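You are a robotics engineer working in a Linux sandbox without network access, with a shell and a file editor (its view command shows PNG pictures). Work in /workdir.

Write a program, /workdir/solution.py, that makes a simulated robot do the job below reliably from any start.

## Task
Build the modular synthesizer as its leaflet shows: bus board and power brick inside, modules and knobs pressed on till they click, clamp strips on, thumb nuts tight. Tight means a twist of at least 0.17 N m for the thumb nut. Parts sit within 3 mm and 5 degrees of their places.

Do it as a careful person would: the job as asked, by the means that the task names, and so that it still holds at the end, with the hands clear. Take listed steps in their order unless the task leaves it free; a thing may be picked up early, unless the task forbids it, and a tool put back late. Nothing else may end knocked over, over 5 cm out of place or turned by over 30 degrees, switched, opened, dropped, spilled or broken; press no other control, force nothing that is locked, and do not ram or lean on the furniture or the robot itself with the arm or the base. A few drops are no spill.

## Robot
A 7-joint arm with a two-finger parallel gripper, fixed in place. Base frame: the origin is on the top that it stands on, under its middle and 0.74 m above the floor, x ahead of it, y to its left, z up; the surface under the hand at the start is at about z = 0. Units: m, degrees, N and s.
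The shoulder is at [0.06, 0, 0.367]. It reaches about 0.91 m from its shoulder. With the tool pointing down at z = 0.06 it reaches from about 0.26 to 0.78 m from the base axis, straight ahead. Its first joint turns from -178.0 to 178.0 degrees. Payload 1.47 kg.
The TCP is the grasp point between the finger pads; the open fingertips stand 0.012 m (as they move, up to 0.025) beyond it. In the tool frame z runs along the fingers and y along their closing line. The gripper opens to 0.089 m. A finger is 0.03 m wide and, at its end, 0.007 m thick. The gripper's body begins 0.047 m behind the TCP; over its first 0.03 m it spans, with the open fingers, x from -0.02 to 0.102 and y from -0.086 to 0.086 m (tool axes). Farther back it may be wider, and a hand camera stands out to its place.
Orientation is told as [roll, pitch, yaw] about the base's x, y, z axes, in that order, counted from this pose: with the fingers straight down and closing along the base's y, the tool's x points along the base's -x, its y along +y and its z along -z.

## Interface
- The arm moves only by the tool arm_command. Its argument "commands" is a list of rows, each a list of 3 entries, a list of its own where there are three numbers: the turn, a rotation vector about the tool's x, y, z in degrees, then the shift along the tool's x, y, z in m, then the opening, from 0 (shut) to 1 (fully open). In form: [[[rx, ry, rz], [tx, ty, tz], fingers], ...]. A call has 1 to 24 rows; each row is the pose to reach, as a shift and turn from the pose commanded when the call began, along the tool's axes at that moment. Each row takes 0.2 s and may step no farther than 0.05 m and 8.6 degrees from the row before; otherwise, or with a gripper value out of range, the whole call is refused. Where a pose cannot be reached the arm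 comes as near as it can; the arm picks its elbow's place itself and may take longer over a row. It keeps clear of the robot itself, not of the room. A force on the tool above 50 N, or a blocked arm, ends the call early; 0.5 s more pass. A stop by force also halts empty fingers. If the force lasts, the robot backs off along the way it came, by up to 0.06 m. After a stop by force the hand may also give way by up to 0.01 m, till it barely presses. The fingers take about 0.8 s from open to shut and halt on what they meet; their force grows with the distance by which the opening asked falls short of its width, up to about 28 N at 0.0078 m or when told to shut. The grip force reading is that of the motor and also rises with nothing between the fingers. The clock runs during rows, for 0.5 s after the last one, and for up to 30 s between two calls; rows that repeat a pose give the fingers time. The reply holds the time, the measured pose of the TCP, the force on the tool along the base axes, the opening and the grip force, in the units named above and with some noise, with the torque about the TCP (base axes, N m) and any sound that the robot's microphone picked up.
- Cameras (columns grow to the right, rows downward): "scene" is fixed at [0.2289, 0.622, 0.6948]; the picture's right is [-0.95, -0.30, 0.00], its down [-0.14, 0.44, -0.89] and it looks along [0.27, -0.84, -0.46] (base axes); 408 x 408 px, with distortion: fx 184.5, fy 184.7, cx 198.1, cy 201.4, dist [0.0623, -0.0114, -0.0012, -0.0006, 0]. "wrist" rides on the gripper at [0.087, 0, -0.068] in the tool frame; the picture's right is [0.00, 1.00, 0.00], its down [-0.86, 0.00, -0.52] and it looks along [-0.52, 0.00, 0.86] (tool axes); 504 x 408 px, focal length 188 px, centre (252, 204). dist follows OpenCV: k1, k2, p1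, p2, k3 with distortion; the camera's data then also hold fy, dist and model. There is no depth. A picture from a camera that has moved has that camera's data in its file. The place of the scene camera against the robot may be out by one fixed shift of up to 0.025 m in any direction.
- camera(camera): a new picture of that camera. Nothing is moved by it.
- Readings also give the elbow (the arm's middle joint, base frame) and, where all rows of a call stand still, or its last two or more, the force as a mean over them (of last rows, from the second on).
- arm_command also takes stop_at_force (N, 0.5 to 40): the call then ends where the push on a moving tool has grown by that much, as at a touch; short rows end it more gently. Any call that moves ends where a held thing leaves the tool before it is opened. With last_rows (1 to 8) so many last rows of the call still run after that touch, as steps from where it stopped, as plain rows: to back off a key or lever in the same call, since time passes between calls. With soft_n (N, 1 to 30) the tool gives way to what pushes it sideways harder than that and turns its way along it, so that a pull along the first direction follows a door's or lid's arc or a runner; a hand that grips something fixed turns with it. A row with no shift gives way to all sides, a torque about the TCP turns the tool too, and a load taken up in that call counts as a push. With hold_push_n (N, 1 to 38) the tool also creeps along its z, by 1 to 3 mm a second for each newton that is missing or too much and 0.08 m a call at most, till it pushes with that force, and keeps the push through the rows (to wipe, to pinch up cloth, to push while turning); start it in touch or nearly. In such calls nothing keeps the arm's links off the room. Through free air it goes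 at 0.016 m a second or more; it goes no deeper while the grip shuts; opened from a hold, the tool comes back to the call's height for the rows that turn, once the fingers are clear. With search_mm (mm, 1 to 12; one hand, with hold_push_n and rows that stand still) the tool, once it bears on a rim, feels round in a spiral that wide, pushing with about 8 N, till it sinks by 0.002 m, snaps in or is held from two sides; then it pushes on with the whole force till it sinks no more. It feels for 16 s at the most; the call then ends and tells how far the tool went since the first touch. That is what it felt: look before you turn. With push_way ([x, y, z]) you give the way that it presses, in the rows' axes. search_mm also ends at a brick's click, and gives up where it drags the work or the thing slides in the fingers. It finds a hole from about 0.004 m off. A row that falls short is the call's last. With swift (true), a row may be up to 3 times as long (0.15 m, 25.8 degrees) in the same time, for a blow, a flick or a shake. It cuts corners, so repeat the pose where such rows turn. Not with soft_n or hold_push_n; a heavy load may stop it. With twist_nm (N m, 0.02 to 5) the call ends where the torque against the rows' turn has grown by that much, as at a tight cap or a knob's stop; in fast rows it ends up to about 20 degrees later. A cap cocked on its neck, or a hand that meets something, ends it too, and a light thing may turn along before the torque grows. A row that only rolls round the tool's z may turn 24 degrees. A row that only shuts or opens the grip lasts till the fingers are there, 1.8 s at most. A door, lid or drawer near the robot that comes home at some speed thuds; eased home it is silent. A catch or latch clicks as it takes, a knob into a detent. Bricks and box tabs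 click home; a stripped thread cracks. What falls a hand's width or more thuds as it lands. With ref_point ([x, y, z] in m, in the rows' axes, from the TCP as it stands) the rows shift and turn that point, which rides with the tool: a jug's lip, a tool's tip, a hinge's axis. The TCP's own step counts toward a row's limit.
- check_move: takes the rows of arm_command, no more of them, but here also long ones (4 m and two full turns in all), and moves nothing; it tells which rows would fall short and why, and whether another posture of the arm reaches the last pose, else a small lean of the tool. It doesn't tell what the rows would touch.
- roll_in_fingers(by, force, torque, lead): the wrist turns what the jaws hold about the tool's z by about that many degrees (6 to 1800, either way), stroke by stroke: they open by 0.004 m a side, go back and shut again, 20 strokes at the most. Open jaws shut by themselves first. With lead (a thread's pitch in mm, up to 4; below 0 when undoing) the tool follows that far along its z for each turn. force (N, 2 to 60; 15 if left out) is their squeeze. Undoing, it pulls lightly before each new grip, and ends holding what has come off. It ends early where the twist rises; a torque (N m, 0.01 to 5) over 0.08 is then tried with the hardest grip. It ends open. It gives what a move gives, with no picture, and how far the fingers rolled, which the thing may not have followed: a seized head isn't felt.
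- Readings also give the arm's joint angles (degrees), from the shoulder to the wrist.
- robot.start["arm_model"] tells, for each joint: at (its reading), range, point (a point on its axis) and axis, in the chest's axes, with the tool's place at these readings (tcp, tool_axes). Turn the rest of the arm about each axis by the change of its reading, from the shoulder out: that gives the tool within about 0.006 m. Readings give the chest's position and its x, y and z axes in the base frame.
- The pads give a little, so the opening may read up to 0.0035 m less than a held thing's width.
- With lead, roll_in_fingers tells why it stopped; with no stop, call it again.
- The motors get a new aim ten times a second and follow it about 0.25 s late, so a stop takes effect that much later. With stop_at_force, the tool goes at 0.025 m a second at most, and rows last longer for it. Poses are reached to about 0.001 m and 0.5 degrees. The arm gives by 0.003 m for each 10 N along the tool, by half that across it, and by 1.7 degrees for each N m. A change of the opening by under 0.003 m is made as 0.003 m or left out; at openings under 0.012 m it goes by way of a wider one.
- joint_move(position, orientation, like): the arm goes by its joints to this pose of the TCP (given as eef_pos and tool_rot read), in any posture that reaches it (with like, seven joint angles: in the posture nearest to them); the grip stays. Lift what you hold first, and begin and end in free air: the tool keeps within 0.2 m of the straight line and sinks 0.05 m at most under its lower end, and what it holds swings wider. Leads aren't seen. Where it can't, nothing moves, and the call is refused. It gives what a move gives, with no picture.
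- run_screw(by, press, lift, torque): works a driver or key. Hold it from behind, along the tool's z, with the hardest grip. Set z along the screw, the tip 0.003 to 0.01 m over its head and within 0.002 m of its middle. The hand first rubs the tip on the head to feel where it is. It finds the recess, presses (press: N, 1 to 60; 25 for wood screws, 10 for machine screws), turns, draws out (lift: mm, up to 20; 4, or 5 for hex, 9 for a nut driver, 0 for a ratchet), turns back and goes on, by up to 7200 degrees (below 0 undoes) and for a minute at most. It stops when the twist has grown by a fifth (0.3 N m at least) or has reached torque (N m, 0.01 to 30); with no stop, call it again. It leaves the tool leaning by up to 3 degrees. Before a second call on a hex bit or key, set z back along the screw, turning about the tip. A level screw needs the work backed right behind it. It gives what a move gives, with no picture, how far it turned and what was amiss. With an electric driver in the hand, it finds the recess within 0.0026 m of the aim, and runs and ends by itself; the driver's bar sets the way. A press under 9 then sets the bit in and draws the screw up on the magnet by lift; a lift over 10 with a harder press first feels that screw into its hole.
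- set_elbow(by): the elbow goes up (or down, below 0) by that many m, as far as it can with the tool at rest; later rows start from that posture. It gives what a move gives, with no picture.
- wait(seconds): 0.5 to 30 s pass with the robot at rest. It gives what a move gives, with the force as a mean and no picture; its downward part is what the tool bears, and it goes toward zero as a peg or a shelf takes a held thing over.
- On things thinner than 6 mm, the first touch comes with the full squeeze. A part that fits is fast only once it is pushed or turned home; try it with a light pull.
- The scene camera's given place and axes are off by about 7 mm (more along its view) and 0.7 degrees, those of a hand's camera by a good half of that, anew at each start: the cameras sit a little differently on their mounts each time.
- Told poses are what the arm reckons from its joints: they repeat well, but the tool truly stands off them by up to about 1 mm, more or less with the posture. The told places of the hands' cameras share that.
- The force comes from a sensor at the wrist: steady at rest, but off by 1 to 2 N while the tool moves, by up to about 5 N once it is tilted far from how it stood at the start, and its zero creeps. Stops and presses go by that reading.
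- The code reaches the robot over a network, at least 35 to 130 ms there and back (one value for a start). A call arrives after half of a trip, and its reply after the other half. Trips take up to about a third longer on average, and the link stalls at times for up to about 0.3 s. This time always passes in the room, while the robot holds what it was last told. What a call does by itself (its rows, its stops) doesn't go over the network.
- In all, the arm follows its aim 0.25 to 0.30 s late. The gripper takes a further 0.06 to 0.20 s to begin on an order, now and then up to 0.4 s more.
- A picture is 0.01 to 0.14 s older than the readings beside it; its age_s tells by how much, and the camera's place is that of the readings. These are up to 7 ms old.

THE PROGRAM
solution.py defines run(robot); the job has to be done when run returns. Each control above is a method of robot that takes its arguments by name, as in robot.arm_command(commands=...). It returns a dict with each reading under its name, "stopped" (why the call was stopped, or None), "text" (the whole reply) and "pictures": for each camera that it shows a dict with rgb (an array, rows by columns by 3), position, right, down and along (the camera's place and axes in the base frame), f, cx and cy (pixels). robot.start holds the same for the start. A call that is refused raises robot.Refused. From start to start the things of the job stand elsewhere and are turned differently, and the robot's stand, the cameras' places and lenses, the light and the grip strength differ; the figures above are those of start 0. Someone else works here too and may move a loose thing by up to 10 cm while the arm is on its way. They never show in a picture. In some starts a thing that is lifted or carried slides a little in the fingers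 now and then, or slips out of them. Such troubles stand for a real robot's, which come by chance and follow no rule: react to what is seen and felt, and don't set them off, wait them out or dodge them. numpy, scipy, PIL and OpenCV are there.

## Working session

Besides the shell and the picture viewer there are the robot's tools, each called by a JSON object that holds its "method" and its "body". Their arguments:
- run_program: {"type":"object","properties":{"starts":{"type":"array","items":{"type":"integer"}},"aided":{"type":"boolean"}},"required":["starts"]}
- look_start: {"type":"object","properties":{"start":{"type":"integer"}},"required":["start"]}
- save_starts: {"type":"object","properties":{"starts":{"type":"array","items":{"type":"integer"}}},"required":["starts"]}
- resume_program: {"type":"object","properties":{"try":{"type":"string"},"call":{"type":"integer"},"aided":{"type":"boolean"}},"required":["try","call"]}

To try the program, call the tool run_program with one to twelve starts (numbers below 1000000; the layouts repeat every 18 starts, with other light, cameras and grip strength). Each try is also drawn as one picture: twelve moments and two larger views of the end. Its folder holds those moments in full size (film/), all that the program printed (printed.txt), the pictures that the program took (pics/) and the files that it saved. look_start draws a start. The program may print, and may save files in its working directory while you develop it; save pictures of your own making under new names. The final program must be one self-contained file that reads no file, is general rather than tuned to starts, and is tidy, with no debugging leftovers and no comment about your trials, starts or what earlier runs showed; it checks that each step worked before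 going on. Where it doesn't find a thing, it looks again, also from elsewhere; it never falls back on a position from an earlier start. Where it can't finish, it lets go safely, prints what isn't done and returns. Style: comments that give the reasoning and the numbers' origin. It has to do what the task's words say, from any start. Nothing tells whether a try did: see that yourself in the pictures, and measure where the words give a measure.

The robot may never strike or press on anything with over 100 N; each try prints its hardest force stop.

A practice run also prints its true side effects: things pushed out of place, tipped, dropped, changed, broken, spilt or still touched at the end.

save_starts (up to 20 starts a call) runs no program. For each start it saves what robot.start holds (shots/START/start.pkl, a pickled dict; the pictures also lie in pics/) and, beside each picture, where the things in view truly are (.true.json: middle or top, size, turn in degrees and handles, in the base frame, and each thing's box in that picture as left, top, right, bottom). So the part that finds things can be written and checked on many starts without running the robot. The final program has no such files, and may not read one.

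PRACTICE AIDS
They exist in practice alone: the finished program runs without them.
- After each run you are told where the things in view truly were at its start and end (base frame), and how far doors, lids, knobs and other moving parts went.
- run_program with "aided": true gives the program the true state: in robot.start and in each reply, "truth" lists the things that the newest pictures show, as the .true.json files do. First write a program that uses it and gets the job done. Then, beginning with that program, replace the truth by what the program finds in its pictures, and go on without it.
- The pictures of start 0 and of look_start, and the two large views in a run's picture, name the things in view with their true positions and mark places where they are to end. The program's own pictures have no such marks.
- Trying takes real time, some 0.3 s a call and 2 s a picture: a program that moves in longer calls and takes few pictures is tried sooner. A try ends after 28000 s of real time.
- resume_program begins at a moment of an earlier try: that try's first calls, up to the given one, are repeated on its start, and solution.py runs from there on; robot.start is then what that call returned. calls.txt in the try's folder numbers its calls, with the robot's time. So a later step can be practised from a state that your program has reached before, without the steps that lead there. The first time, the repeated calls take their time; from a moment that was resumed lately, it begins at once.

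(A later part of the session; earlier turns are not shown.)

{"method": "run_program", "body": {"starts": [0,4,8,14], "aided": true}}

```text
start 0: the program ran to its end; ended at 238 s after 112 calls; force stops 0; side effects: none; picture: runs/008_start0/film.png
truly, at the start (base frame, m): synthesizer case middle [0.474, -0.163, 0.034], turned 135.0 degrees; bus board middle [0.68, 0.005, 0.016], turned -38.0 degrees; power brick middle [0.711, -0.249, 0.013], turned -166.0 degrees; clamp strip middle [0.608, -0.056, 0.022], turned 142.0 degrees; clamp strip middle [0.579, -0.093, 0.022], turned 142.0 degrees; red oscillator module middle [0.776, -0.28, 0.026], turned 135.0 degrees; blue filter module middle [0.676, -0.38, 0.026], turned 135.0 degrees; yellow envelope module middle [0.622, -0.327, 0.026], turned 135.0 degrees; white mixer module middle [0.83, -0.334, 0.026], turned 135.0 degrees; green delay module middle [0.73, -0.434, 0.026], turned 135.0 degrees; thumb nut middle [0.309, -0.033, 0.011], turned 135.0 degrees; thumb nut middle [0.274, 0.002, 0.011], turned 135.0 degrees; thumb nut middle [0.238, 0.038, 0.011], turned 135.0 degrees; thumb nut middle [0.203, 0.073, 0.011], turned 135.0 degrees; encoder knob middle [0.387, 0.045, 0.013], turned 135.0 degrees; encoder knob middle [0.351, 0.08, 0.013], turned 135.0 degrees
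truly, at the end (base frame, m): synthesizer case middle [0.473, -0.164, 0.034], turned 134.0 degrees; bus board middle [0.454, -0.181, 0.019], turned -46.0 degrees; power brick middle [0.492, -0.146, 0.017], turned -46.0 degrees; clamp strip middle [0.608, -0.056, 0.022], turned 142.0 degrees; clamp strip middle [0.579, -0.093, 0.022], turned 142.0 degrees; red oscillator module middle [0.53, -0.222, 0.05], turned 134.0 degrees; blue filter module middle [0.501, -0.193, 0.05], turned 134.0 degrees; yellow envelope module middle [0.622, -0.327, 0.026], turned 135.0 degrees; white mixer module middle [0.83, -0.334, 0.026], turned 135.0 degrees; green delay module middle [0.73, -0.434, 0.026], turned 135.0 degrees; thumb nut middle [0.309, -0.033, 0.011], turned 135.0 degrees; thumb nut middle [0.274, 0.002, 0.011], turned 135.0 degrees; thumb nut middle [0.238, 0.038, 0.011], turned 135.0 degrees; thumb nut middle [0.203, 0.073, 0.011], turned 135.0 degrees; encoder knob middle [0.387, 0.045, 0.013], turned 135.0 degrees; encoder knob middle [0.351, 0.08, 0.013], turned 135.0 degrees
Once more: the yellow module is not where it was.
Once more: the yellow module is not where it was.
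Once more: the yellow module is not where it was.
Once more: the yellow module is not where it was.
Once more: the yellow module is not where it was.
Once more: the yellow module is not where it was.
Once more: the yellow module is not where it was.
Stopped: the yellow module could not be fitted.
Not fitted: yellow module, green module, white module, clamp strip, clamp strip, thumb nut, thumb nut, thumb nut, thumb nut, knob, knob, knob, knob, knob, knob, knob

start 4: the program ran to its end; ended at 442 s after 202 calls; force stops 0; side effects: none; picture: runs/008_start4/film.png
truly, at the start (base frame, m): synthesizer case middle [0.22, -0.35, 0.034], turned 90.0 degrees; bus board middle [0.46, -0.436, 0.017], turned 73.0 degrees; power brick middle [0.346, -0.587, 0.013], turned 11.0 degrees; clamp strip middle [0.404, -0.328, 0.022], turned 87.0 degrees; clamp strip middle [0.357, -0.326, 0.022], turned 87.0 degrees; red oscillator module middle [0.361, -0.653, 0.026], turned 87.0 degrees; blue filter module middle [0.219, -0.647, 0.026], turned 87.0 degrees; yellow envelope module middle [0.045, -0.567, 0.022], turned -161.0 degrees; white mixer module middle [0.357, -0.729, 0.026], turned 87.0 degrees; green delay module middle [0.215, -0.723, 0.026], turned 87.0 degrees; thumb nut middle [0.195, -0.142, 0.011], turned 90.0 degrees; thumb nut middle [0.195, -0.092, 0.011], turned 90.0 degrees; encoder knob middle [0.305, -0.142, 0.013], turned 90.0 degrees; encoder knob middle [0.305, -0.042, 0.013], turned 90.0 degrees; encoder knob middle [0.25, -0.142, 0.013], turned 90.0 degrees; strip rest middle [0.413, -0.328, 0.009], turned 87.0 degrees
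truly, at the end (base frame, m): synthesizer case middle [0.22, -0.35, 0.034], turned 90.0 degrees; clamp strip middle [0.162, -0.351, 0.054], turned 90.0 degrees; clamp strip middle [0.357, -0.326, 0.022], turned 87.0 degrees; red oscillator module middle [0.22, -0.432, 0.05], turned 90.0 degrees; blue filter module middle [0.22, -0.391, 0.05], turned 90.0 degrees; yellow envelope module middle [0.22, -0.35, 0.05], turned 90.0 degrees; white mixer module middle [0.22, -0.268, 0.05], turned 90.0 degrees; green delay module middle [0.22, -0.309, 0.05], turned 90.0 degrees; encoder knob middle [0.305, -0.142, 0.013], turned 90.0 degrees; encoder knob middle [0.305, -0.092, 0.013], turned 90.0 degrees; encoder knob middle [0.25, -0.092, 0.013], turned 90.0 degrees; strip rest middle [0.413, -0.328, 0.009], turned 87.0 degrees; module tray middle [0.29, -0.65, 0.007], turned 87.0 degrees; knob tray middle [0.25, -0.067, 0.006], turned 90.0 degrees
Once more: there is no way to take the clamp strip.
Once more: the clamp strip slipped out of the fingers.
Once more: there is no way to take the clamp strip.
Once more: there is no way to take the clamp strip.
Once more: there is no way to take the clamp strip.
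Once more: there is no way to take the clamp strip.
Once more: there is no way to take the clamp strip.
Once more: there is no way to take the clamp strip.
Once more: there is no way to take the clamp strip.
Stopped: the clamp strip could not be fitted.
Not fitted: clamp strip, thumb nut, thumb nut, thumb nut, thumb nut, knob, knob, knob, knob, knob, knob, knob

start 8: the program ran to its end; ended at 604 s after 224 calls; force stops 0; side effects: none; picture: runs/008_start8/film.png
truly, at the start (base frame, m): synthesizer case middle [0.22, -0.4, 0.034], turned 90.0 degrees; bus board middle [0.472, -0.314, 0.012], turned 111.0 degrees; power brick middle [0.359, -0.62, 0.013], turned 90.0 degrees; clamp strip middle [0.389, -0.414, 0.022], turned 91.0 degrees; clamp strip middle [0.342, -0.415, 0.022], turned 91.0 degrees; red oscillator module middle [0.36, -0.696, 0.026], turned 90.0 degrees; blue filter module middle [0.218, -0.695, 0.026], turned 90.0 degrees; yellow envelope module middle [0.214, -0.608, 0.026], turned 102.0 degrees; white mixer module middle [0.359, -0.772, 0.026], turned 90.0 degrees; green delay module middle [0.217, -0.771, 0.026], turned 90.0 degrees; thumb nut middle [0.167, -0.191, 0.011], turned 84.0 degrees; thumb nut middle [0.172, -0.142, 0.011], turned 84.0 degrees; thumb nut middle [0.177, -0.092, 0.011], turned 84.0 degrees; thumb nut middle [0.182, -0.042, 0.011], turned 84.0 degrees; encoder knob middle [0.276, -0.203, 0.013], turned 84.0 degrees; encoder knob middle [0.281, -0.153, 0.013], turned 84.0 degrees
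truly, at the end (base frame, m): synthesizer case middle [0.22, -0.4, 0.034], turned 90.0 degrees; bus board middle [0.194, -0.4, 0.019], turned 90.0 degrees; clamp strip middle [0.162, -0.4, 0.054], turned 90.0 degrees; clamp strip middle [0.278, -0.401, 0.054], turned 90.0 degrees; red oscillator module middle [0.22, -0.482, 0.05], turned 90.0 degrees; blue filter module middle [0.22, -0.441, 0.05], turned 90.0 degrees; yellow envelope module middle [0.22, -0.4, 0.05], turned 90.0 degrees; white mixer module middle [0.22, -0.319, 0.05], turned 90.0 degrees; green delay module middle [0.22, -0.36, 0.05], turned 90.0 degrees; thumb nut middle [0.162, -0.522, 0.065], turned 158.0 degrees; thumb nut middle [0.172, -0.142, 0.011], turned 84.0 degrees; thumb nut middle [0.177, -0.092, 0.011], turned 84.0 degrees; thumb nut middle [0.182, -0.042, 0.011], turned 84.0 degrees; encoder knob middle [0.276, -0.203, 0.013], turned 84.0 degrees; encoder knob middle [0.287, -0.103, 0.013], turned 84.0 degrees; encoder knob middle [0.222, -0.197, 0.013], turned 84.0 degrees
Once more: no place to look from.
Once more: no place to look from.
Once more: no place to look from.
Once more: no place to look from.
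Once more: no place to look from.
Once more: no place to look from.
Once more: no place to look from.
Stopped: the thumb nut could not be fitted.
Not fitted: thumb nut, thumb nut, thumb nut, knob, knob, knob, knob, knob, knob, knob

start 14: the program ran to its end; ended at 599 s after 287 calls; force stops 0; side effects: none; picture: runs/008_start14/film.png
truly, at the start (base frame, m): synthesizer case middle [0.22, -0.35, 0.034], turned 90.0 degrees; bus board middle [0.488, -0.42, 0.019], turned -95.0 degrees; power brick middle [0.392, -0.581, 0.013], turned 133.0 degrees; clamp strip middle [0.401, -0.373, 0.022], turned 92.0 degrees; clamp strip middle [0.354, -0.375, 0.022], turned 92.0 degrees; red oscillator module middle [0.351, -0.647, 0.026], turned 90.0 degrees; blue filter module middle [0.209, -0.647, 0.026], turned 90.0 degrees; yellow envelope module middle [0.209, -0.571, 0.026], turned 90.0 degrees; white mixer module middle [0.351, -0.723, 0.026], turned 90.0 degrees; green delay module middle [0.209, -0.723, 0.026], turned 90.0 degrees; thumb nut middle [0.195, -0.142, 0.011], turned 90.0 degrees; thumb nut middle [0.195, -0.092, 0.011], turned 90.0 degrees; thumb nut middle [0.195, -0.042, 0.011], turned 90.0 degrees; thumb nut middle [0.195, 0.008, 0.011], turned 90.0 degrees; encoder knob middle [0.305, -0.142, 0.013], turned 90.0 degrees; encoder knob middle [0.305, -0.092, 0.013], turned 90.0 degrees
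truly, at the end (base frame, m): synthesizer case middle [0.22, -0.35, 0.034], turned 90.0 degrees; bus board middle [0.195, -0.351, 0.019], turned -90.0 degrees; power brick middle [0.246, -0.35, 0.017], turned 90.0 degrees; clamp strip middle [0.401, -0.373, 0.022], turned 92.0 degrees; clamp strip middle [0.354, -0.375, 0.022], turned 92.0 degrees; red oscillator module middle [0.221, -0.432, 0.051], turned 90.0 degrees; blue filter module middle [0.209, -0.647, 0.026], turned 90.0 degrees; yellow envelope module middle [0.209, -0.571, 0.026], turned 90.0 degrees; white mixer module middle [0.351, -0.723, 0.026], turned 90.0 degrees; green delay module middle [0.209, -0.723, 0.026], turned 90.0 degrees; thumb nut middle [0.195, -0.142, 0.011], turned 90.0 degrees; thumb nut middle [0.195, -0.092, 0.011], turned 90.0 degrees; thumb nut middle [0.195, -0.042, 0.011], turned 90.0 degrees; thumb nut middle [0.195, 0.008, 0.011], turned 90.0 degrees; encoder knob middle [0.305, -0.142, 0.013], turned 90.0 degrees; encoder knob middle [0.305, -0.092, 0.013], turned 90.0 degrees
Once more: the red module is not seen in its seat.
Once more: the red module is not seen in its seat.
Once more: the red module is not seen in its seat.
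Once more: the red module is not seen in its seat.
Once more: the red module is not seen in its seat.
Once more: the red module is not seen in its seat.
Once more: the red module is not seen in its seat.
Stopped: the red module could not be fitted.
Not fitted: red module, blue module, yellow module, green module, white module, clamp strip, clamp strip, thumb nut, thumb nut, thumb nut, thumb nut, knob, knob, knob, knob, knob, knob, knob
```

```bash
cd /workdir; ls; ls dev dev/src runs | head -100; wc -l dev/src/*.py dev/hooks.py
```

```text
__pycache__
dev
pics
runs
shots
solution.py
start0
v
dev:
base0.py
build.sh
cal.py
cal007.pkl
exp.py
hooks.py
mos.py
ortho.py
sheet.py
src
vt.py

dev/src:
10_head.py
20_arm.py
30_vision.py
40_parts.py
45_scene.py
50_job.py

runs:
002_start16
003_start16
004_start7
005_start7
006_start7
007_start0
007_start14
007_start2
007_start8
008_start0
008_start14
008_start4
008_start8
  116 dev/src/10_head.py
  191 dev/src/20_arm.py
  368 dev/src/30_vision.py
  149 dev/src/40_parts.py
  224 dev/src/45_scene.py
  277 dev/src/50_job.py
   70 dev/hooks.py
 1395 total
```

```bash
cd /workdir; cat dev/src/10_head.py dev/src/20_arm.py
```

```text
"""Builds the modular synthesizer in the order of its leaflet.

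All finding is done with the hand camera: wire models of the things are matched to the edges in
its pictures. Each part is looked at from two sides, taken, looked at again in the hand together
with the case, lowered till it touches, and checked by its height and by one more picture."""
from collections import namedtuple
from itertools import product

import cv2
import numpy as np
from scipy.optimize import least_squares
from scipy.spatial.transform import Rotation

MM = 1e-3
UP = np.array([0.0, 0.0, 1.0])


class Trouble(Exception):
    """A step did not work out; the caller may look again and repeat it."""


# ----------------------------------------------------------------------------------------------
# Poses are 4 x 4 matrices, blocks are pairs of corners. Lengths are in mm, angles in degrees.
# ----------------------------------------------------------------------------------------------

def pose(axes=np.eye(3), place=(0, 0, 0)):
    T = np.eye(4)
    T[:3, :3], T[:3, 3] = axes, place
    return T


def shift(x=0.0, y=0.0, z=0.0):
    return pose(place=(x, y, z))


def turn(x=0.0, y=0.0, z=0.0):
    return pose(Rotation.from_rotvec([x, y, z], degrees=True).as_matrix())


def nudge(change):
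    return shift(*change[:3]) @ turn(*change[3:])


def inv(T):
    return pose(T[:3, :3].T, -T[:3, :3].T @ T[:3, 3])


def apply(T, points):
    return np.asarray(points, float) @ T[:3, :3].T + T[:3, 3]


def turn_of(T):
    return Rotation.from_matrix(T[:3, :3]).as_rotvec(degrees=True)


def yaw_of(T):
    return np.degrees(np.arctan2(T[1, 0], T[0, 0]))


def tilt_of(T):
    return np.degrees(np.arccos(np.clip(T[2, 2], -1, 1)))


def wrap(angle):
    return (angle + 180) % 360 - 180


def norm(v):
    return np.linalg.norm(v, axis=-1)


def unit(v):
    return v / np.maximum(norm(v), 1e-9)[..., None]


def gap(A, B):
    """Distance and angle between two poses."""
    return norm(A[:3, 3] - B[:3, 3]), norm(turn_of(inv(A) @ B))


def at_height(T, z):
    return shift(z=z - T[2, 3]) @ T


def levelled(T):
    return shift(*T[:3, 3]) @ turn(z=yaw_of(T))


def box(x, y, z):
    """A block as its least and greatest corner. A single number stands for plus and minus that."""
    return np.array([(-v, v) if np.isscalar(v) else sorted(v) for v in (x, y, z)], float).T


def lowest(T, blocks):
    return T[2, 3] + (blocks * T[2, :3]).min(1).sum(1).min()


def blocked(eye, points, blocks):
    """Which points lie behind one of the blocks, seen from the eye."""
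    if not len(blocks):
        return np.zeros(len(points), bool)
    ray = (points - eye)[:, None, None, :]
    t = (np.asarray(blocks) - eye) / np.where(np.abs(ray) < 1e-9, 1e-9, ray)
    enter, leave = t.min(2).max(2), t.max(2).min(2)
    return ((enter < leave) & (enter < 1) & (leave > 0)).any(1)


def clearance(A, blocks_a, B, blocks_b):
    """The room between two sets of blocks, by separating axes; below zero where they overlap."""
    T = inv(A) @ B
    R = T[:3, :3]
    axes = np.r_[np.eye(3), R.T, np.cross(np.eye(3)[:, None], R.T[None]).reshape(9, 3)]
    axes = unit(axes[norm(axes) > 0.01])
    between = apply(T, blocks_b.mean(1))[None] - blocks_a.mean(1)[:, None]
    reach = (np.ptp(blocks_a, axis=1) @ np.abs(axes).T)[:, None] + np.ptp(blocks_b, axis=1) @ np.abs(axes @ R).T
    return (np.abs(between @ axes.T) - reach / 2).max(2).min()


# ----------------------------------------------------------------------------------------------
# The arm
# ----------------------------------------------------------------------------------------------

DOWN = turn(y=180)          # the tool's axes at roll = pitch = yaw = 0
FULL_OPENING = 89.0
FINGER_HALF_WIDTH = 15.0
TRAVEL_HEIGHT = 88.0        # the highest thing on the way is a nut just set on its stud, 77 mm


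def tip_reach(width):
    """How far the fingertips stand beyond the TCP: they swing on 55 mm links, from 12 mm
    when open to 25 mm when nearly shut."""
    return np.sqrt(55.0 ** 2 - (width / 2 - 9.0) ** 2) - 30.0


def hand(heading, lean=0.0):
    """The tool pointing down with its camera on the side `heading`, leaning about the jaws'
    closing line so that the fingers point `lean` degrees toward the camera's side."""
    return turn(z=heading + 180) @ DOWN @ turn(y=lean)


def gripper_blocks(width):
    """The gripper's bulk in the tool frame. A finger is 7 mm thick at its end and gains 0.3 mm for
    each mm up to its knuckle. The last block is the camera with its bracket."""
    tip, half = tip_reach(width), width / 2
    blocks = [box(39, 60, (-260, -47))]
    for side in (-1, 1):
        for start, end, thickness in ((0, 7, 9), (7, 16, 11.5), (16, 36, 17), (36, 50, 26), (50, 85, 42)):
            blocks.append(box(FINGER_HALF_WIDTH, (side * half, side * (half + thickness)), (tip - end, tip - start)))
    return np.array(blocks + [box((39, 102), 45, (-100, -47))])


class Kinematics:
    """The chain of joints told in robot.start, to judge reach and to pick postures."""

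    def __init__(self, start):
        model = start["arm_model"]
        chest = pose(np.array(start["chest axes"]).T, np.array(start["chest position"]) / MM)
        self.zero = np.radians(model["at"])
        self.limits = np.radians(model["range"])
        self.points = apply(chest, np.array(model["point"]) / MM)
        self.axes = unit(np.array(model["axis"]) @ chest[:3, :3].T)
        axes = Rotation.from_matrix(np.array(model["tool_axes"]).T).as_matrix()
        self.tool = chest @ pose(axes, np.array(model["tcp"]) / MM)

    def polar(self, T):
        """Distance and bearing of a pose from the first joint's axis."""
        x, y = T[:2, 3] - self.points[0, :2]
        return np.hypot(x, y), np.degrees(np.arctan2(y, x))

    def roll(self, T):
        """About the last joint's angle at T; it is zero with the camera on the outer side."""
        return wrap(self.polar(T)[1] - yaw_of(T))

    def forward(self, q):
        T, points, axes = np.eye(4), [], []
        turns = Rotation.from_rotvec(self.axes * (q - self.zero)[:, None]).as_matrix()
        for R, point, axis in zip(turns, self.points, self.axes):
            points.append(apply(T, point))
            axes.append(T[:3, :3] @ axis)
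            T = T @ pose(R, point - R @ point)
        return T @ self.tool, np.array(points), np.array(axes)

    def posture(self, T):
        """Joint angles for T with the elbow up, or None where a joint would be near its end."""
        low, high = self.limits[:, 0] + np.radians(6), self.limits[:, 1] - np.radians(6)
        low[3] = np.radians(14)     # straighter than this the elbow gains under 5 mm and locks up
        q = np.radians([self.polar(T)[1], 15, 0, 110, 0, 55, self.roll(T)])
        mobility = np.array([1, 1, 0.3, 1, 1, 1, 1])    # joint 3 would swing the elbow sideways
        lever = 300.0                                    # mm per radian, to weigh turns with shifts
        for _ in range(30):
            tool, points, axes = self.forward(q)
            error = np.r_[T[:3, 3] - tool[:3, 3], lever * np.radians(turn_of(T @ inv(tool)))]
            if norm(error) < 0.3:
                return np.degrees(q)
            J = np.r_[np.cross(axes, tool[:3, 3] - points).T, lever * axes.T] * mobility
            step = mobility * (J.T @ np.linalg.solve(J @ J.T + 25 * np.eye(6), error))
            q = np.clip(q + step * min(1, 0.3 / np.abs(step).max()), low, high)
        return None

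    def reaches(self, T):
        return self.posture(T) is not None

    def raised(self, T, by):
        """T higher up, and moved toward the middle of the arm's reach as far as that takes."""
        distance, bearing = self.polar(T)
        way = turn(z=bearing)[:2, 0] * np.sign(450 - distance)
        for aside in range(0, 90, 10):
            higher = shift(*aside * way, max(by, 0)) @ T
            if self.reaches(higher):
                return higher
        raise Trouble("a pose is out of reach")


class Arm:
    """Moves the tool to poses in the base frame and keeps the newest readings."""

    def __init__(self, robot):
        self.robot = robot
        self.kin = Kinematics(robot.start)
        self.opening = FULL_OPENING
        self.load = None        # what is held: a Thing whose pose is in the tool frame
        self.clicks = 0
        self._read(robot.start)

    def _read(self, reply):
        axes = Rotation.from_euler("xyz", reply["tool_rot"], degrees=True).as_matrix()
        self.tool = pose(axes, np.array(reply["eef_pos"]) / MM) @ DOWN
        self.aim = self.tool
        self.width = reply["width"] / MM
        self.force = np.array(reply["ft_force"])
        self.joints = np.array(reply["joint angles"])
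        self.stopped = bool(reply["stopped"])
        self.clicks += any(word in str(reply.get("heard")) for word in ("snap", "click"))

    def call(self, control, **arguments):
        try:
            reply = getattr(self.robot, control)(**arguments)
        except self.robot.Refused as refusal:
            raise Trouble(f"{control} was refused: {refusal}") from None
        self._read(reply)
        return reply

    def send(self, poses, **options):
        """Rows count from the pose last commanded. That is not told and the readings scatter
        round it by some 0.3 mm, so it is carried along here and only eased toward them."""
        steps = [inv(self.aim) @ T for T in poses]
        rows = [[turn_of(step).round(4).tolist(), (step[:3, 3] * MM).round(6).tolist(),
                 float(min(self.opening / FULL_OPENING, 1))] for step in steps]
        self.call("arm_command", commands=rows, **options)
        distance, angle = gap(self.tool, poses[-1])
        arrived = distance < 2.5 and angle < 1.5 and not self.stopped
        if arrived and "hold_push_n" not in options:
            error = inv(poses[-1]) @ self.tool
            self.aim = poses[-1] @ nudge(0.25 * np.r_[error[:3, 3], turn_of(error)])
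        return arrived

    def through(self, goals, steps=48.0, **options):
        """Straight lines through the goals, in rows of these lengths. True if it got to the end."""
        poses = [self.aim]
        for goal, step in zip(goals, np.broadcast_to(steps, len(goals))):
            start = poses[-1]
            way = inv(start) @ goal
            count = int(max(norm(way[:3, 3]) / step, norm(turn_of(way)) / 8.0)) + 1
            poses += [start @ nudge(np.r_[way[:3, 3], turn_of(way)] * (k + 1) / count) for k in range(count)]
        return all(self.send(poses[k:k + 24], **options) for k in range(1, len(poses), 24))

    def grip(self, opening):
        self.opening = opening
        self.send([self.aim] * 2)

    def lower(self, goal, feel, beyond):
        """Comes straight down on the goal and up to `beyond` past it. True if it touched. Over the
        last `feel` mm it goes at 10 mm/s, so that the stop's lag of 0.25 s adds under 10 N."""
        feel = min(feel, max(self.aim[2, 3] - goal[2, 3], 0))
        self.through([at_height(goal, self.aim[2, 3]), shift(z=feel) @ goal, shift(z=-beyond) @ goal],
                     (48, 48, 2), stop_at_force=4)
        return self.stopped

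    def overhead(self, T):
        """T raised, if need be, till the hand and its load clear everything on the table."""
        low = lowest(T, gripper_blocks(self.opening))
        if self.load:
            low = min(low, lowest(T @ self.load.pose, self.load.shape.bulk))
        return T if low >= TRAVEL_HEIGHT - 1 else self.kin.raised(T, TRAVEL_HEIGHT - low)

    def travel(self, goal):
        """Up, across and down to the goal. The way across follows a blend of the two postures,
        so the wrist turns the way round that it can go. True if it got there."""
        start, end = self.overhead(self.aim), self.overhead(goal)
        last = self.kin.posture(end)
        if last is None:
            raise Trouble("a pose is out of reach")
        first = self.kin.posture(start)
        if first is None or np.abs(first - self.joints).max() > 90:
            first = self.joints
        count = int(max(gap(start, end)[0] / 38, np.abs(last - first).max() / 15)) + 1
        way = [start] if gap(start, self.aim)[0] > 1 else []
        for s in np.arange(1, count) / count:
            T = self.kin.forward(np.radians(first + s * (last - first)))[0]
            way.append(at_height(T, start[2, 3] + s * (end[2, 3] - start[2, 3])))
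        return self.through(way + [end, goal, goal])

    def swing(self, goal):
        """Goes by the joints into the elbow-up posture at the goal, high above the table."""
        angles = Rotation.from_matrix((goal @ DOWN)[:3, :3]).as_euler("xyz", degrees=True)
        self.call("joint_move", position=(goal[:3, 3] * MM).tolist(), orientation=angles.tolist(),
                  like=self.kin.posture(goal).tolist())
```

```bash
cd /workdir; cat dev/src/30_vision.py
```

```text
# ----------------------------------------------------------------------------------------------
# Seeing: wire models of the things are matched to the edges in the hand camera's pictures
# ----------------------------------------------------------------------------------------------

# What changes on stepping over an edge into a thing, as weights on relative red, green and blue.
# Weights that sum to zero see a hue and are blind to shadows.
ANY = (0, 0, 0)
BRIGHTER = (0.58, 0.58, 0.58)
DARKER = (-0.58, -0.58, -0.58)
GREENER = (-1.0, 1.2, -0.2)
GOLDEN = (0.7, 0.5, -1.2)
NOT_GREEN = (1.0, -1.2, 0.2)

SEEN = 0.45     # least support of a thing that is there: about half of its edges are plain to see

# Middle and half width of the hue in degrees, then the least and most saturation.
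COLOURS = {"red": (0, 16, 0.22, 1), "yellow": (47, 12, 0.42, 1), "blue": (221, 18, 0.33, 1),
           "green": (140, 32, 0.27, 1), "brass": (42, 20, 0.42, 1), "walnut": (15, 24, 0.2, 0.75),
           "grey": (0, 180, 0, 0.3)}


def has_colour(rgb, name):
    hue, width, least, most = COLOURS[name]
    hsv = cv2.cvtColor(rgb.reshape(-1, 1, 3), cv2.COLOR_RGB2HSV).reshape(rgb.shape)
    return (np.abs(wrap(hsv[..., 0] - hue)) <= width) & (hsv[..., 1] >= least) & (hsv[..., 1] <= most)


class Shape:
    """Wire model of a thing, with its origin under its middle.

    Every edge sample is a row of seven vectors: its place, the edge's direction, the way into
    the thing, the colour key, the normals of the two faces that meet there, and a last one whose
    first entry says that the edge shows only where it is part of the outline."""

    def __init__(self, name, top, symmetry):
        self.name = name
        self.top = top              # height of the face that is searched for
        self.symmetry = symmetry    # the turn after which it looks the same; 0 if round
        self.samples = np.zeros((0, 7, 3))
        self.marks = np.zeros((0, 2, 3))        # places of print, and the step from each to plain ground
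        self.blocks, self.solids = [], []       # both are in the hand's way, but only blocks hide edges
        self.barrels, self.paints = [], []
        self.holds = []
        self.levels = (2.0,)        # heights at which it may be lying: table and tray floor are 0 and 4
        self.tips = (0,)            # angles by which it may lie tipped about its length

    @property
    def bulk(self):
        return np.array(self.blocks + self.solids)

    @property
    def height(self):
        return self.bulk[:, 1, 2].max()

    @property
    def radius(self):
        return np.abs(self.bulk[:, :, :2]).max()

    def spins(self):
        """The turns about its axis that leave it looking the same."""
        return [turn(z=angle) for angle in range(0, 360, self.symmetry or 15)]

    def joined(self, parts):
        """This shape with others set on it, each at a place and not turned."""
        whole = Shape(self.name, self.top, self.symmetry)
        whole.levels = self.levels
        for part, place in [(self, np.zeros(3))] + parts:
            whole.samples = np.concatenate([whole.samples, part.samples + np.eye(7)[:, :1] * place])
            whole.marks = np.concatenate([whole.marks, part.marks + np.eye(2)[:, :1] * place])
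            whole.blocks += [block + place for block in part.blocks]
            whole.solids += [solid + place for solid in part.solids]
        whole.paints = self.paints
        return whole

    def _add(self, place, along, inward, key, face, other, outline=False):
        rows = np.broadcast_arrays(place, along, inward, key, face, other, (outline, 0, 0))
        self.samples = np.concatenate([self.samples, np.stack(rows, 1)])

    def edge(self, a, b, inward, key=ANY, face=UP, other=UP, outline=False, spacing=4.0):
        a, b = np.array(a, float), np.array(b, float)
        count = np.clip(round(norm(b - a) / spacing), 2, 18)    # or long edges would drown the details
        s = np.linspace(1.5, norm(b - a) - 1.5, count)[:, None]
        self._add(a + s * unit(b - a), unit(b - a), inward, key, face, other, outline)

    def rectangle(self, x, y, z, key=ANY, face=UP, **style):
        (x0, y0, _), (x1, y1, _) = box(x, y, 0)
        corners = np.array([(x0, y0, z), (x1, y0, z), (x1, y1, z), (x0, y1, z)])
        for a, b in zip(corners, np.roll(corners, -1, 0)):
            inward = np.cross(UP, unit(b - a))
            self.edge(a, b, inward + 0.5 * (UP - face), key, face, -inward, **style)

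    def cuboid(self, x, y, z, key, spacing=4.0):
        """A block that shows only by its outline."""
        (x0, y0, z0), (x1, y1, z1) = block = box(x, y, z)
        self.blocks.append(block)
        self.rectangle(x, y, z1, key, outline=True, spacing=spacing)
        self.rectangle(x, y, z0, key, -UP, outline=True, spacing=spacing)
        for px, sx in ((x0, -1), (x1, 1)):
            for py, sy in ((y0, -1), (y1, 1)):
                self.edge((px, py, z0), (px, py, z1), (-sx, -sy, 0), key, (sx, 0, 0), (0, sy, 0), True, spacing)

    def ring(self, x, y, z, radius, key=ANY, face=UP, rim=False, count=12):
        """A circle on a face, or a barrel's rim."""
        angle = np.arange(count) * 2 * np.pi / count
        out = np.stack([np.cos(angle), np.sin(angle), 0 * angle], 1)
        self._add((x, y, z) + radius * out, np.cross(UP, out), -out - rim * face, key, face, out if rim else face, rim)

    def barrel(self, radius, low, high, key):
        """An upright cylinder that shows only by its outline."""
        self.barrels.append((radius, low, high, key))
        self.solids.append(box(radius, radius, (low, high)))
        self.ring(0, 0, low, radius, key, -UP, True, 24)
        self.ring(0, 0, high, radius, key, UP, True, 24)

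    def paint(self, colour, xs, ys, z):
        self.paints.append((colour, np.array([(x, y, z) for x in xs for y in ys], float)))

    def mark(self, xs, ys, z, step):
        self.marks = np.concatenate([self.marks, [((x, y, z), step) for x in xs for y in ys]])

    def seen_from(self, eye):
        """The edge samples that an eye at this place, in the thing's frame, can see."""
        rows = self.samples
        facing = (rows[:, 4:6] * (eye - rows[:, :1])).sum(2) > 0
        rows = rows[np.where(rows[:, 6, 0] > 0, facing[:, 0] != facing[:, 1], facing.any(1))]
        rows = rows[~blocked(eye, rows[:, 0], [b + [[0.4], [-0.4]] for b in self.blocks]), :4]
        for radius, low, high, key in self.barrels:
            if norm(eye[:2]) > 0.3 * abs(eye[2]) + radius:      # else its sides are a mere pixel or two long
                for angle in np.arctan2(eye[1], eye[0]) + np.array([-1, 1]) * np.arccos(radius / norm(eye[:2])):
                    out = np.array([np.cos(angle), np.sin(angle), 0])
                    side = [[radius * out + z * UP, UP, -out, key] for z in np.arange(low + 2, high - 1, 3)]
                    rows = np.concatenate([rows, side])
        return rows


class Camera:
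    """How the hand camera truly sits against its told pose; found by calibration."""

    def __init__(self):
        self.error = np.eye(4)


class View:
    """One picture of the hand camera, with the tool's pose and opening at that moment."""

    def __init__(self, picture, camera, tool, width):
        self.image = np.asarray(picture["rgb"], np.float32)
        self.camera = camera
        axes = np.array([picture[name] for name in ("right", "down", "along")]).T
        self.told = pose(Rotation.from_matrix(axes).as_matrix(), np.array(picture["position"]) / MM)
        self.focal = picture["f"]
        self.centre = np.array([picture["cx"], picture["cy"]]) - 0.5    # pixel 0 spans 0 to 1
        self.cover = [(tool, gripper_blocks(width)[:-1])]     # poses and blocks that hide part of the view

    @property
    def pose(self):
        return self.told @ self.camera.error

    def project(self, points, T=np.eye(4)):
        q = apply(inv(self.pose) @ T, points)
        return self.centre + self.focal * q[..., :2] / np.maximum(q[..., 2:], 1.0)

    def sample(self, pixels):
        grid = pixels.reshape(len(pixels), -1, 2).astype(np.float32)
        colours = cv2.remap(self.image, grid, None, cv2.INTER_CUBIC, borderMode=cv2.BORDER_REPLICATE)
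        return np.clip(colours, 0, 255).reshape(pixels.shape[:-1] + (3,))

    def shows(self, points, T=np.eye(4)):
        """Which points are inside the picture and not behind the gripper or other cover."""
        pixels = self.project(points, T)
        seen = ((pixels > 3) & (pixels < np.array(self.image.shape[1::-1]) - 4)).all(1)
        for frame, blocks in self.cover:
            eye = apply(inv(frame), self.pose[:3, 3])
            seen[seen] = ~blocked(eye, apply(inv(frame) @ T, points[seen]), blocks)
        return seen

    def edges(self, shape, T, reach):
        """Looks for each visible model edge within `reach` pixels along its normal. Gives the
        model points, their normals in the picture, the pixels found and how clear each edge is."""
        rows = shape.seen_from(apply(inv(T), self.pose[:3, 3]))
        rows = rows[self.shows(rows[:, 0], T)]
        if not len(rows):
            return np.zeros((0, 3)), np.zeros((0, 2)), np.zeros((0, 2)), np.zeros(0)
        points, keys = rows[:, 0], rows[:, 3]
        pixels = self.project(points, T)
        along = unit(self.project(points + rows[:, 1], T) - pixels)
        normal = along[:, ::-1] * (1, -1)
        normal *= np.sign(((self.project(points + rows[:, 2], T) - pixels) * normal).sum(1))[:, None]
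        s = np.arange(-np.ceil(2 * reach) - 3, np.ceil(2 * reach) + 4) / 2
        lines = pixels[:, None] + s[:, None] * normal[:, None]
        profile = sum(self.sample(lines + k * along[:, None]) for k in (-1.2, 0, 1.2)) / 3
        # Dividing by the local colour makes an edge in shadow count as much as one in the light;
        # the 15 grey levels keep the grain of black surfaces from counting.
        slope = (profile[:, 3:] - profile[:, :-3]) / (profile.mean(1, keepdims=True) + 15)
        s = (s[3:] + s[:-3]) / 2
        strength = np.where(keys.any(1)[:, None], (slope * keys[:, None]).sum(2), norm(slope))
        left, mid, right = strength[:, :-2], strength[:, 1:-1], strength[:, 2:]
        peak = np.where((mid >= left) & (mid > right), np.maximum(mid, 0), 0)
        best = (np.sqrt(peak) * np.exp(-(s[1:-1] / reach) ** 2)).argmax(1)
        pick = np.arange(len(best)), best
        bend = np.maximum(2 * mid[pick] - left[pick] - right[pick], 1e-6)
        offset = s[1:-1][best] + 0.25 * np.clip((right[pick] - left[pick]) / bend, -1, 1)
        clear = peak[pick] ** 2 / (peak[pick] ** 2 + 0.1 ** 2)
        return points, normal, pixels + offset[:, None] * normal, clear

    def support(self, shape, T):
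        """From 0 to 1: how well the picture bears out the shape at this pose."""
        points, _, found, clear = self.edges(shape, T, 2.0)
        if len(points) < 12:
            return 0.0
        score = np.mean(clear * np.exp(-(norm(found - self.project(points, T)) / 1.1) ** 4))
        eye = apply(inv(T), self.pose[:3, 3])
        for colour, spots in shape.paints:
            spots = spots[self.shows(spots, T) & ~blocked(eye, spots + 0.5 * UP, shape.blocks)]
            if len(spots):
                score *= min(1.0, has_colour(self.sample(self.project(spots, T)), colour).mean() / 0.6)
        return score

    def ink(self, shape, T):
        """How much the shape's marks stand out from the ground beside them."""
        places, steps = shape.marks[:, 0], shape.marks[:, 1]
        eye = apply(inv(T), self.pose[:3, 3])
        seen = np.ones(len(places), bool)
        for k in (-1, 0, 1):
            seen &= self.shows(places + k * steps, T) & ~blocked(eye, places + k * steps + 0.5 * UP, shape.bulk)
        if not seen.any():
            return 0.0
        before, on, after = (self.sample(self.project((places + k * steps)[seen], T)) for k in (-1, 0, 1))
        # The lesser of the two differences ignores the border of a shadow.
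        return np.mean(np.minimum(norm(on - before), norm(on - after)) / (norm(on) + 25))

    def plan(self, T, half, step):
        """The plane z = 0 of the frame T as if seen square on, and which of it is in sight."""
        x, y = (np.arange(-round(h / step), round(h / step) + 1) * step for h in half)
        points = np.stack(np.broadcast_arrays(x[None], y[:, None], 0.0), 2)
        coarse = points[::3, ::3]
        seen = self.shows(coarse.reshape(-1, 3), T).reshape(coarse.shape[:2]).astype(np.float32)
        seen = cv2.resize(seen, points.shape[1::-1]) > 0.99
        return self.sample(self.project(points, T)), seen, points


def fit(views, shape, T, slack, reach=3.0, pivot=np.eye(4), camera=None):
    """Refines the pose T to match the edges in all views. `slack` holds how far it may be off along
    and about the axes of the pivot, a pose on the thing. With a camera, its error is fitted too."""
    slack = np.r_[slack, (6, 6, 6, 0.7, 0.7, 0.7) if camera else ()]    # the mount's told scatter
    probes = np.eye(6) * 0.01
    change = np.zeros(len(slack))
    for span in np.r_[np.geomspace(reach, 1.5, 4 + int(reach)), 1.5, 1.5]:
        matches = [(view, *view.edges(shape, T, span)) for view in views]
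        rows, misses, weights = [], [], []
        for view, points, normal, found, clear in matches:
            pixels = view.project(points, T)
            frames = [T @ pivot @ nudge(probe) @ inv(pivot) for probe in probes]
            if camera:
                frames += [view.pose @ nudge(-probe) @ inv(view.pose) @ T for probe in probes]
            rows.append(np.stack([((view.project(points, F) - pixels) * normal).sum(1) for F in frames], 1) / 0.01)
            misses.append(((found - pixels) * normal).sum(1))
            weights.append(clear)
        J, miss, clear = np.concatenate(rows), np.concatenate(misses), np.concatenate(weights)
        step = np.zeros(len(slack))
        for scale in span * np.array([0.8, 0.5, 0.35]):
            weight = clear / (1 + ((miss - J @ step) / scale) ** 2) / scale ** 2
            step = np.linalg.solve(J.T * weight @ J + np.diag(slack ** -2.0),
                                   J.T @ (weight * miss) - change / slack ** 2)
        change += step
        T = T @ pivot @ nudge(step[:6]) @ inv(pivot)
        if camera:
            camera.error = camera.error @ nudge(step[6:])
    return T


def sightings(view, shape, centre, radius, rest, count):
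    """Poses near `centre` at which the shape might lie as it does at the pose `rest`, best first.

    The picture is mapped on the level of the shape's upper edges. There those edges are a rigid
    pattern, so all places are tried at once by correlation, for one turn after the other."""
    rows = shape.seen_from(apply(inv(rest), 1e5 * UP + (1, 2, 0)))
    points, along, inward = apply(rest, rows[:, 0]), rows[:, 1] @ rest[:3, :3].T, rows[:, 2] @ rest[:3, :3].T
    level = apply(rest, shape.top * UP)[2]
    keep = (np.abs(points[:, 2] - level) < 2.5 + 20 * np.sin(np.radians(tilt_of(rest)))) & (np.abs(along[:, 2]) < 0.8)
    points, keys = points[keep, :2], rows[keep, 3]
    normal = unit(along[keep, 1::-1] * (1, -1))
    normal *= np.sign((normal * inward[keep, :2]).sum(1))[:, None]
    size = norm(points).max()
    step = max((view.pose[2, 3] - level) / view.focal, size / 60, radius / 160)
    border, middle = int(size / step) + 2, int(radius / step)
    image, seen, grid = view.plan(shift(centre[0], centre[1], level), [(border + middle) * step] * 2, step)
    smooth = cv2.GaussianBlur(image, (0, 0), 0.7)
    scale = seen[..., None] / (cv2.GaussianBlur(image, (0, 0), 2.5) + 15)
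    slope = (cv2.Sobel(smooth, -1, 1, 0) + 1j * cv2.Sobel(smooth, -1, 0, 1)) * scale / 4
    # Gradients are complex numbers. Squared, they no longer tell which side is the brighter.
    # For each colour key there are 16 maps: how clear an edge is at each of 16 bearings.
    kinds, kind = np.unique(keys, axis=0, return_inverse=True)
    power = np.where(keys.any(1), 1, 2)
    maps = []
    for key in kinds:
        field = slope @ key if key.any() else (slope ** 2).sum(2)
        field = field / (np.abs(field) + (0.12 if key.any() else 0.12 ** 2))
        maps += [cv2.GaussianBlur(np.maximum((field * bearing).real, 0).astype(np.float32), (0, 0), 0.8)
                 for bearing in np.exp(-2j * np.pi * np.arange(16) / 16)]
    paints = [((has_colour(smooth, colour) & seen).astype(np.float32), apply(rest, spots)[:, :2])
              for colour, spots in shape.paints]
    grid = grid[border:-border, border:-border]

    def mean_over(layers, places, spin):
        places = places @ (1, 1j) * spin / step
        total = np.zeros(grid.shape[:2], np.float32)
        for layer, row, column in zip(layers, *np.round([places.imag, places.real]).astype(int) + border):
            total += layer[row:row + len(total), column:column + len(total)]
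        return total / len(places)

    best, best_yaw = np.zeros(grid.shape[:2]), np.zeros(grid.shape[:2])
    period = min(shape.symmetry, 180) if tilt_of(rest) < 1 else 360
    for yaw in np.arange(0, max(period, 1e-3), np.degrees(2.2 * step / size)):
        spin = np.exp(1j * np.radians(yaw))
        score = 1.0
        for mask, spots in paints:
            score = score * np.minimum(1, mean_over([mask] * len(spots), spots, spin) / 0.6)
        if np.max(score) > 0.5:
            bearing = np.round(np.angle((normal @ (1, 1j) * spin) ** power) * 8 / np.pi).astype(int) % 16
            score = score * mean_over([maps[k] for k in 16 * kind.ravel() + bearing], points, spin)
            best_yaw[score > best] = yaw
            best = np.maximum(best, score)
    best[norm(grid) > radius] = 0
    found = []
    while len(found) < count and best.max() > 0.15:
        at = np.unravel_index(best.argmax(), best.shape)
        found.append(shift(*(grid[at][:2] + centre[:2])) @ turn(z=best_yaw[at]) @ rest)
        best[norm(grid - grid[at]) < 0.3 * size + 12] = 0
    return found


def support(views, shape, T):
    return min(view.support(shape, T) for view in views)


def settle(views, shape, T, reach=4.0):
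    """The pose near T that suits the views best, and its support. A thing is taken to lie flat
    unless a tilted pose does clearly better, as a small tilt is easily read into the grain."""
    yaw = 10 if shape.symmetry else 0.01
    middle = shift(z=shape.top)
    flat = levelled(T @ middle) @ inv(middle)
    options = [(fit(views, shape, flat, (10, 10, 5, 0.01, 0.01, yaw), reach), 0.05)]
    if shape.symmetry:
        starts = [T] + [flat @ middle @ turn(x=tip) @ inv(middle) for tip in shape.tips if tip]
        options += [(fit(views, shape, start, (10, 10, 10, 15, 15, yaw), reach, middle), 0) for start in starts]
    T = max(options, key=lambda option: support(views, shape, option[0]) + option[1])[0]
    if len(shape.marks):    # it looks alike both ways round but for its marks
        T = max((T, T @ turn(z=180)), key=lambda way: sum(view.ink(shape, way) for view in views))
    return T, support(views, shape, T)


def overlap(shape_a, A, shape_b, B):
    """Whether two things would fill the same space if they stood at the same height."""
    return clearance(at_height(levelled(A), 0), shape_a.bulk, at_height(levelled(B), 0), shape_b.bulk) < -1.5


def detect(view, shape, centre, radius, count, levels=None):
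    """Where the view shows things of this shape round the centre: (pose, support), best first."""
    found = []
    tries = [settle([view], shape, T) for level in levels or shape.levels
             for T in sightings(view, shape, centre, radius, shift(z=level), count)]
    for T, score in sorted(tries, key=lambda item: -item[1]):
        whole = view.shows(shape.samples[:, 0], T).mean() > 0.75    # a few edges fit almost anywhere
        if score > SEEN and whole and not any(overlap(shape, T, shape, other) for other, _ in found):
            found.append((T, score))
    return found
```

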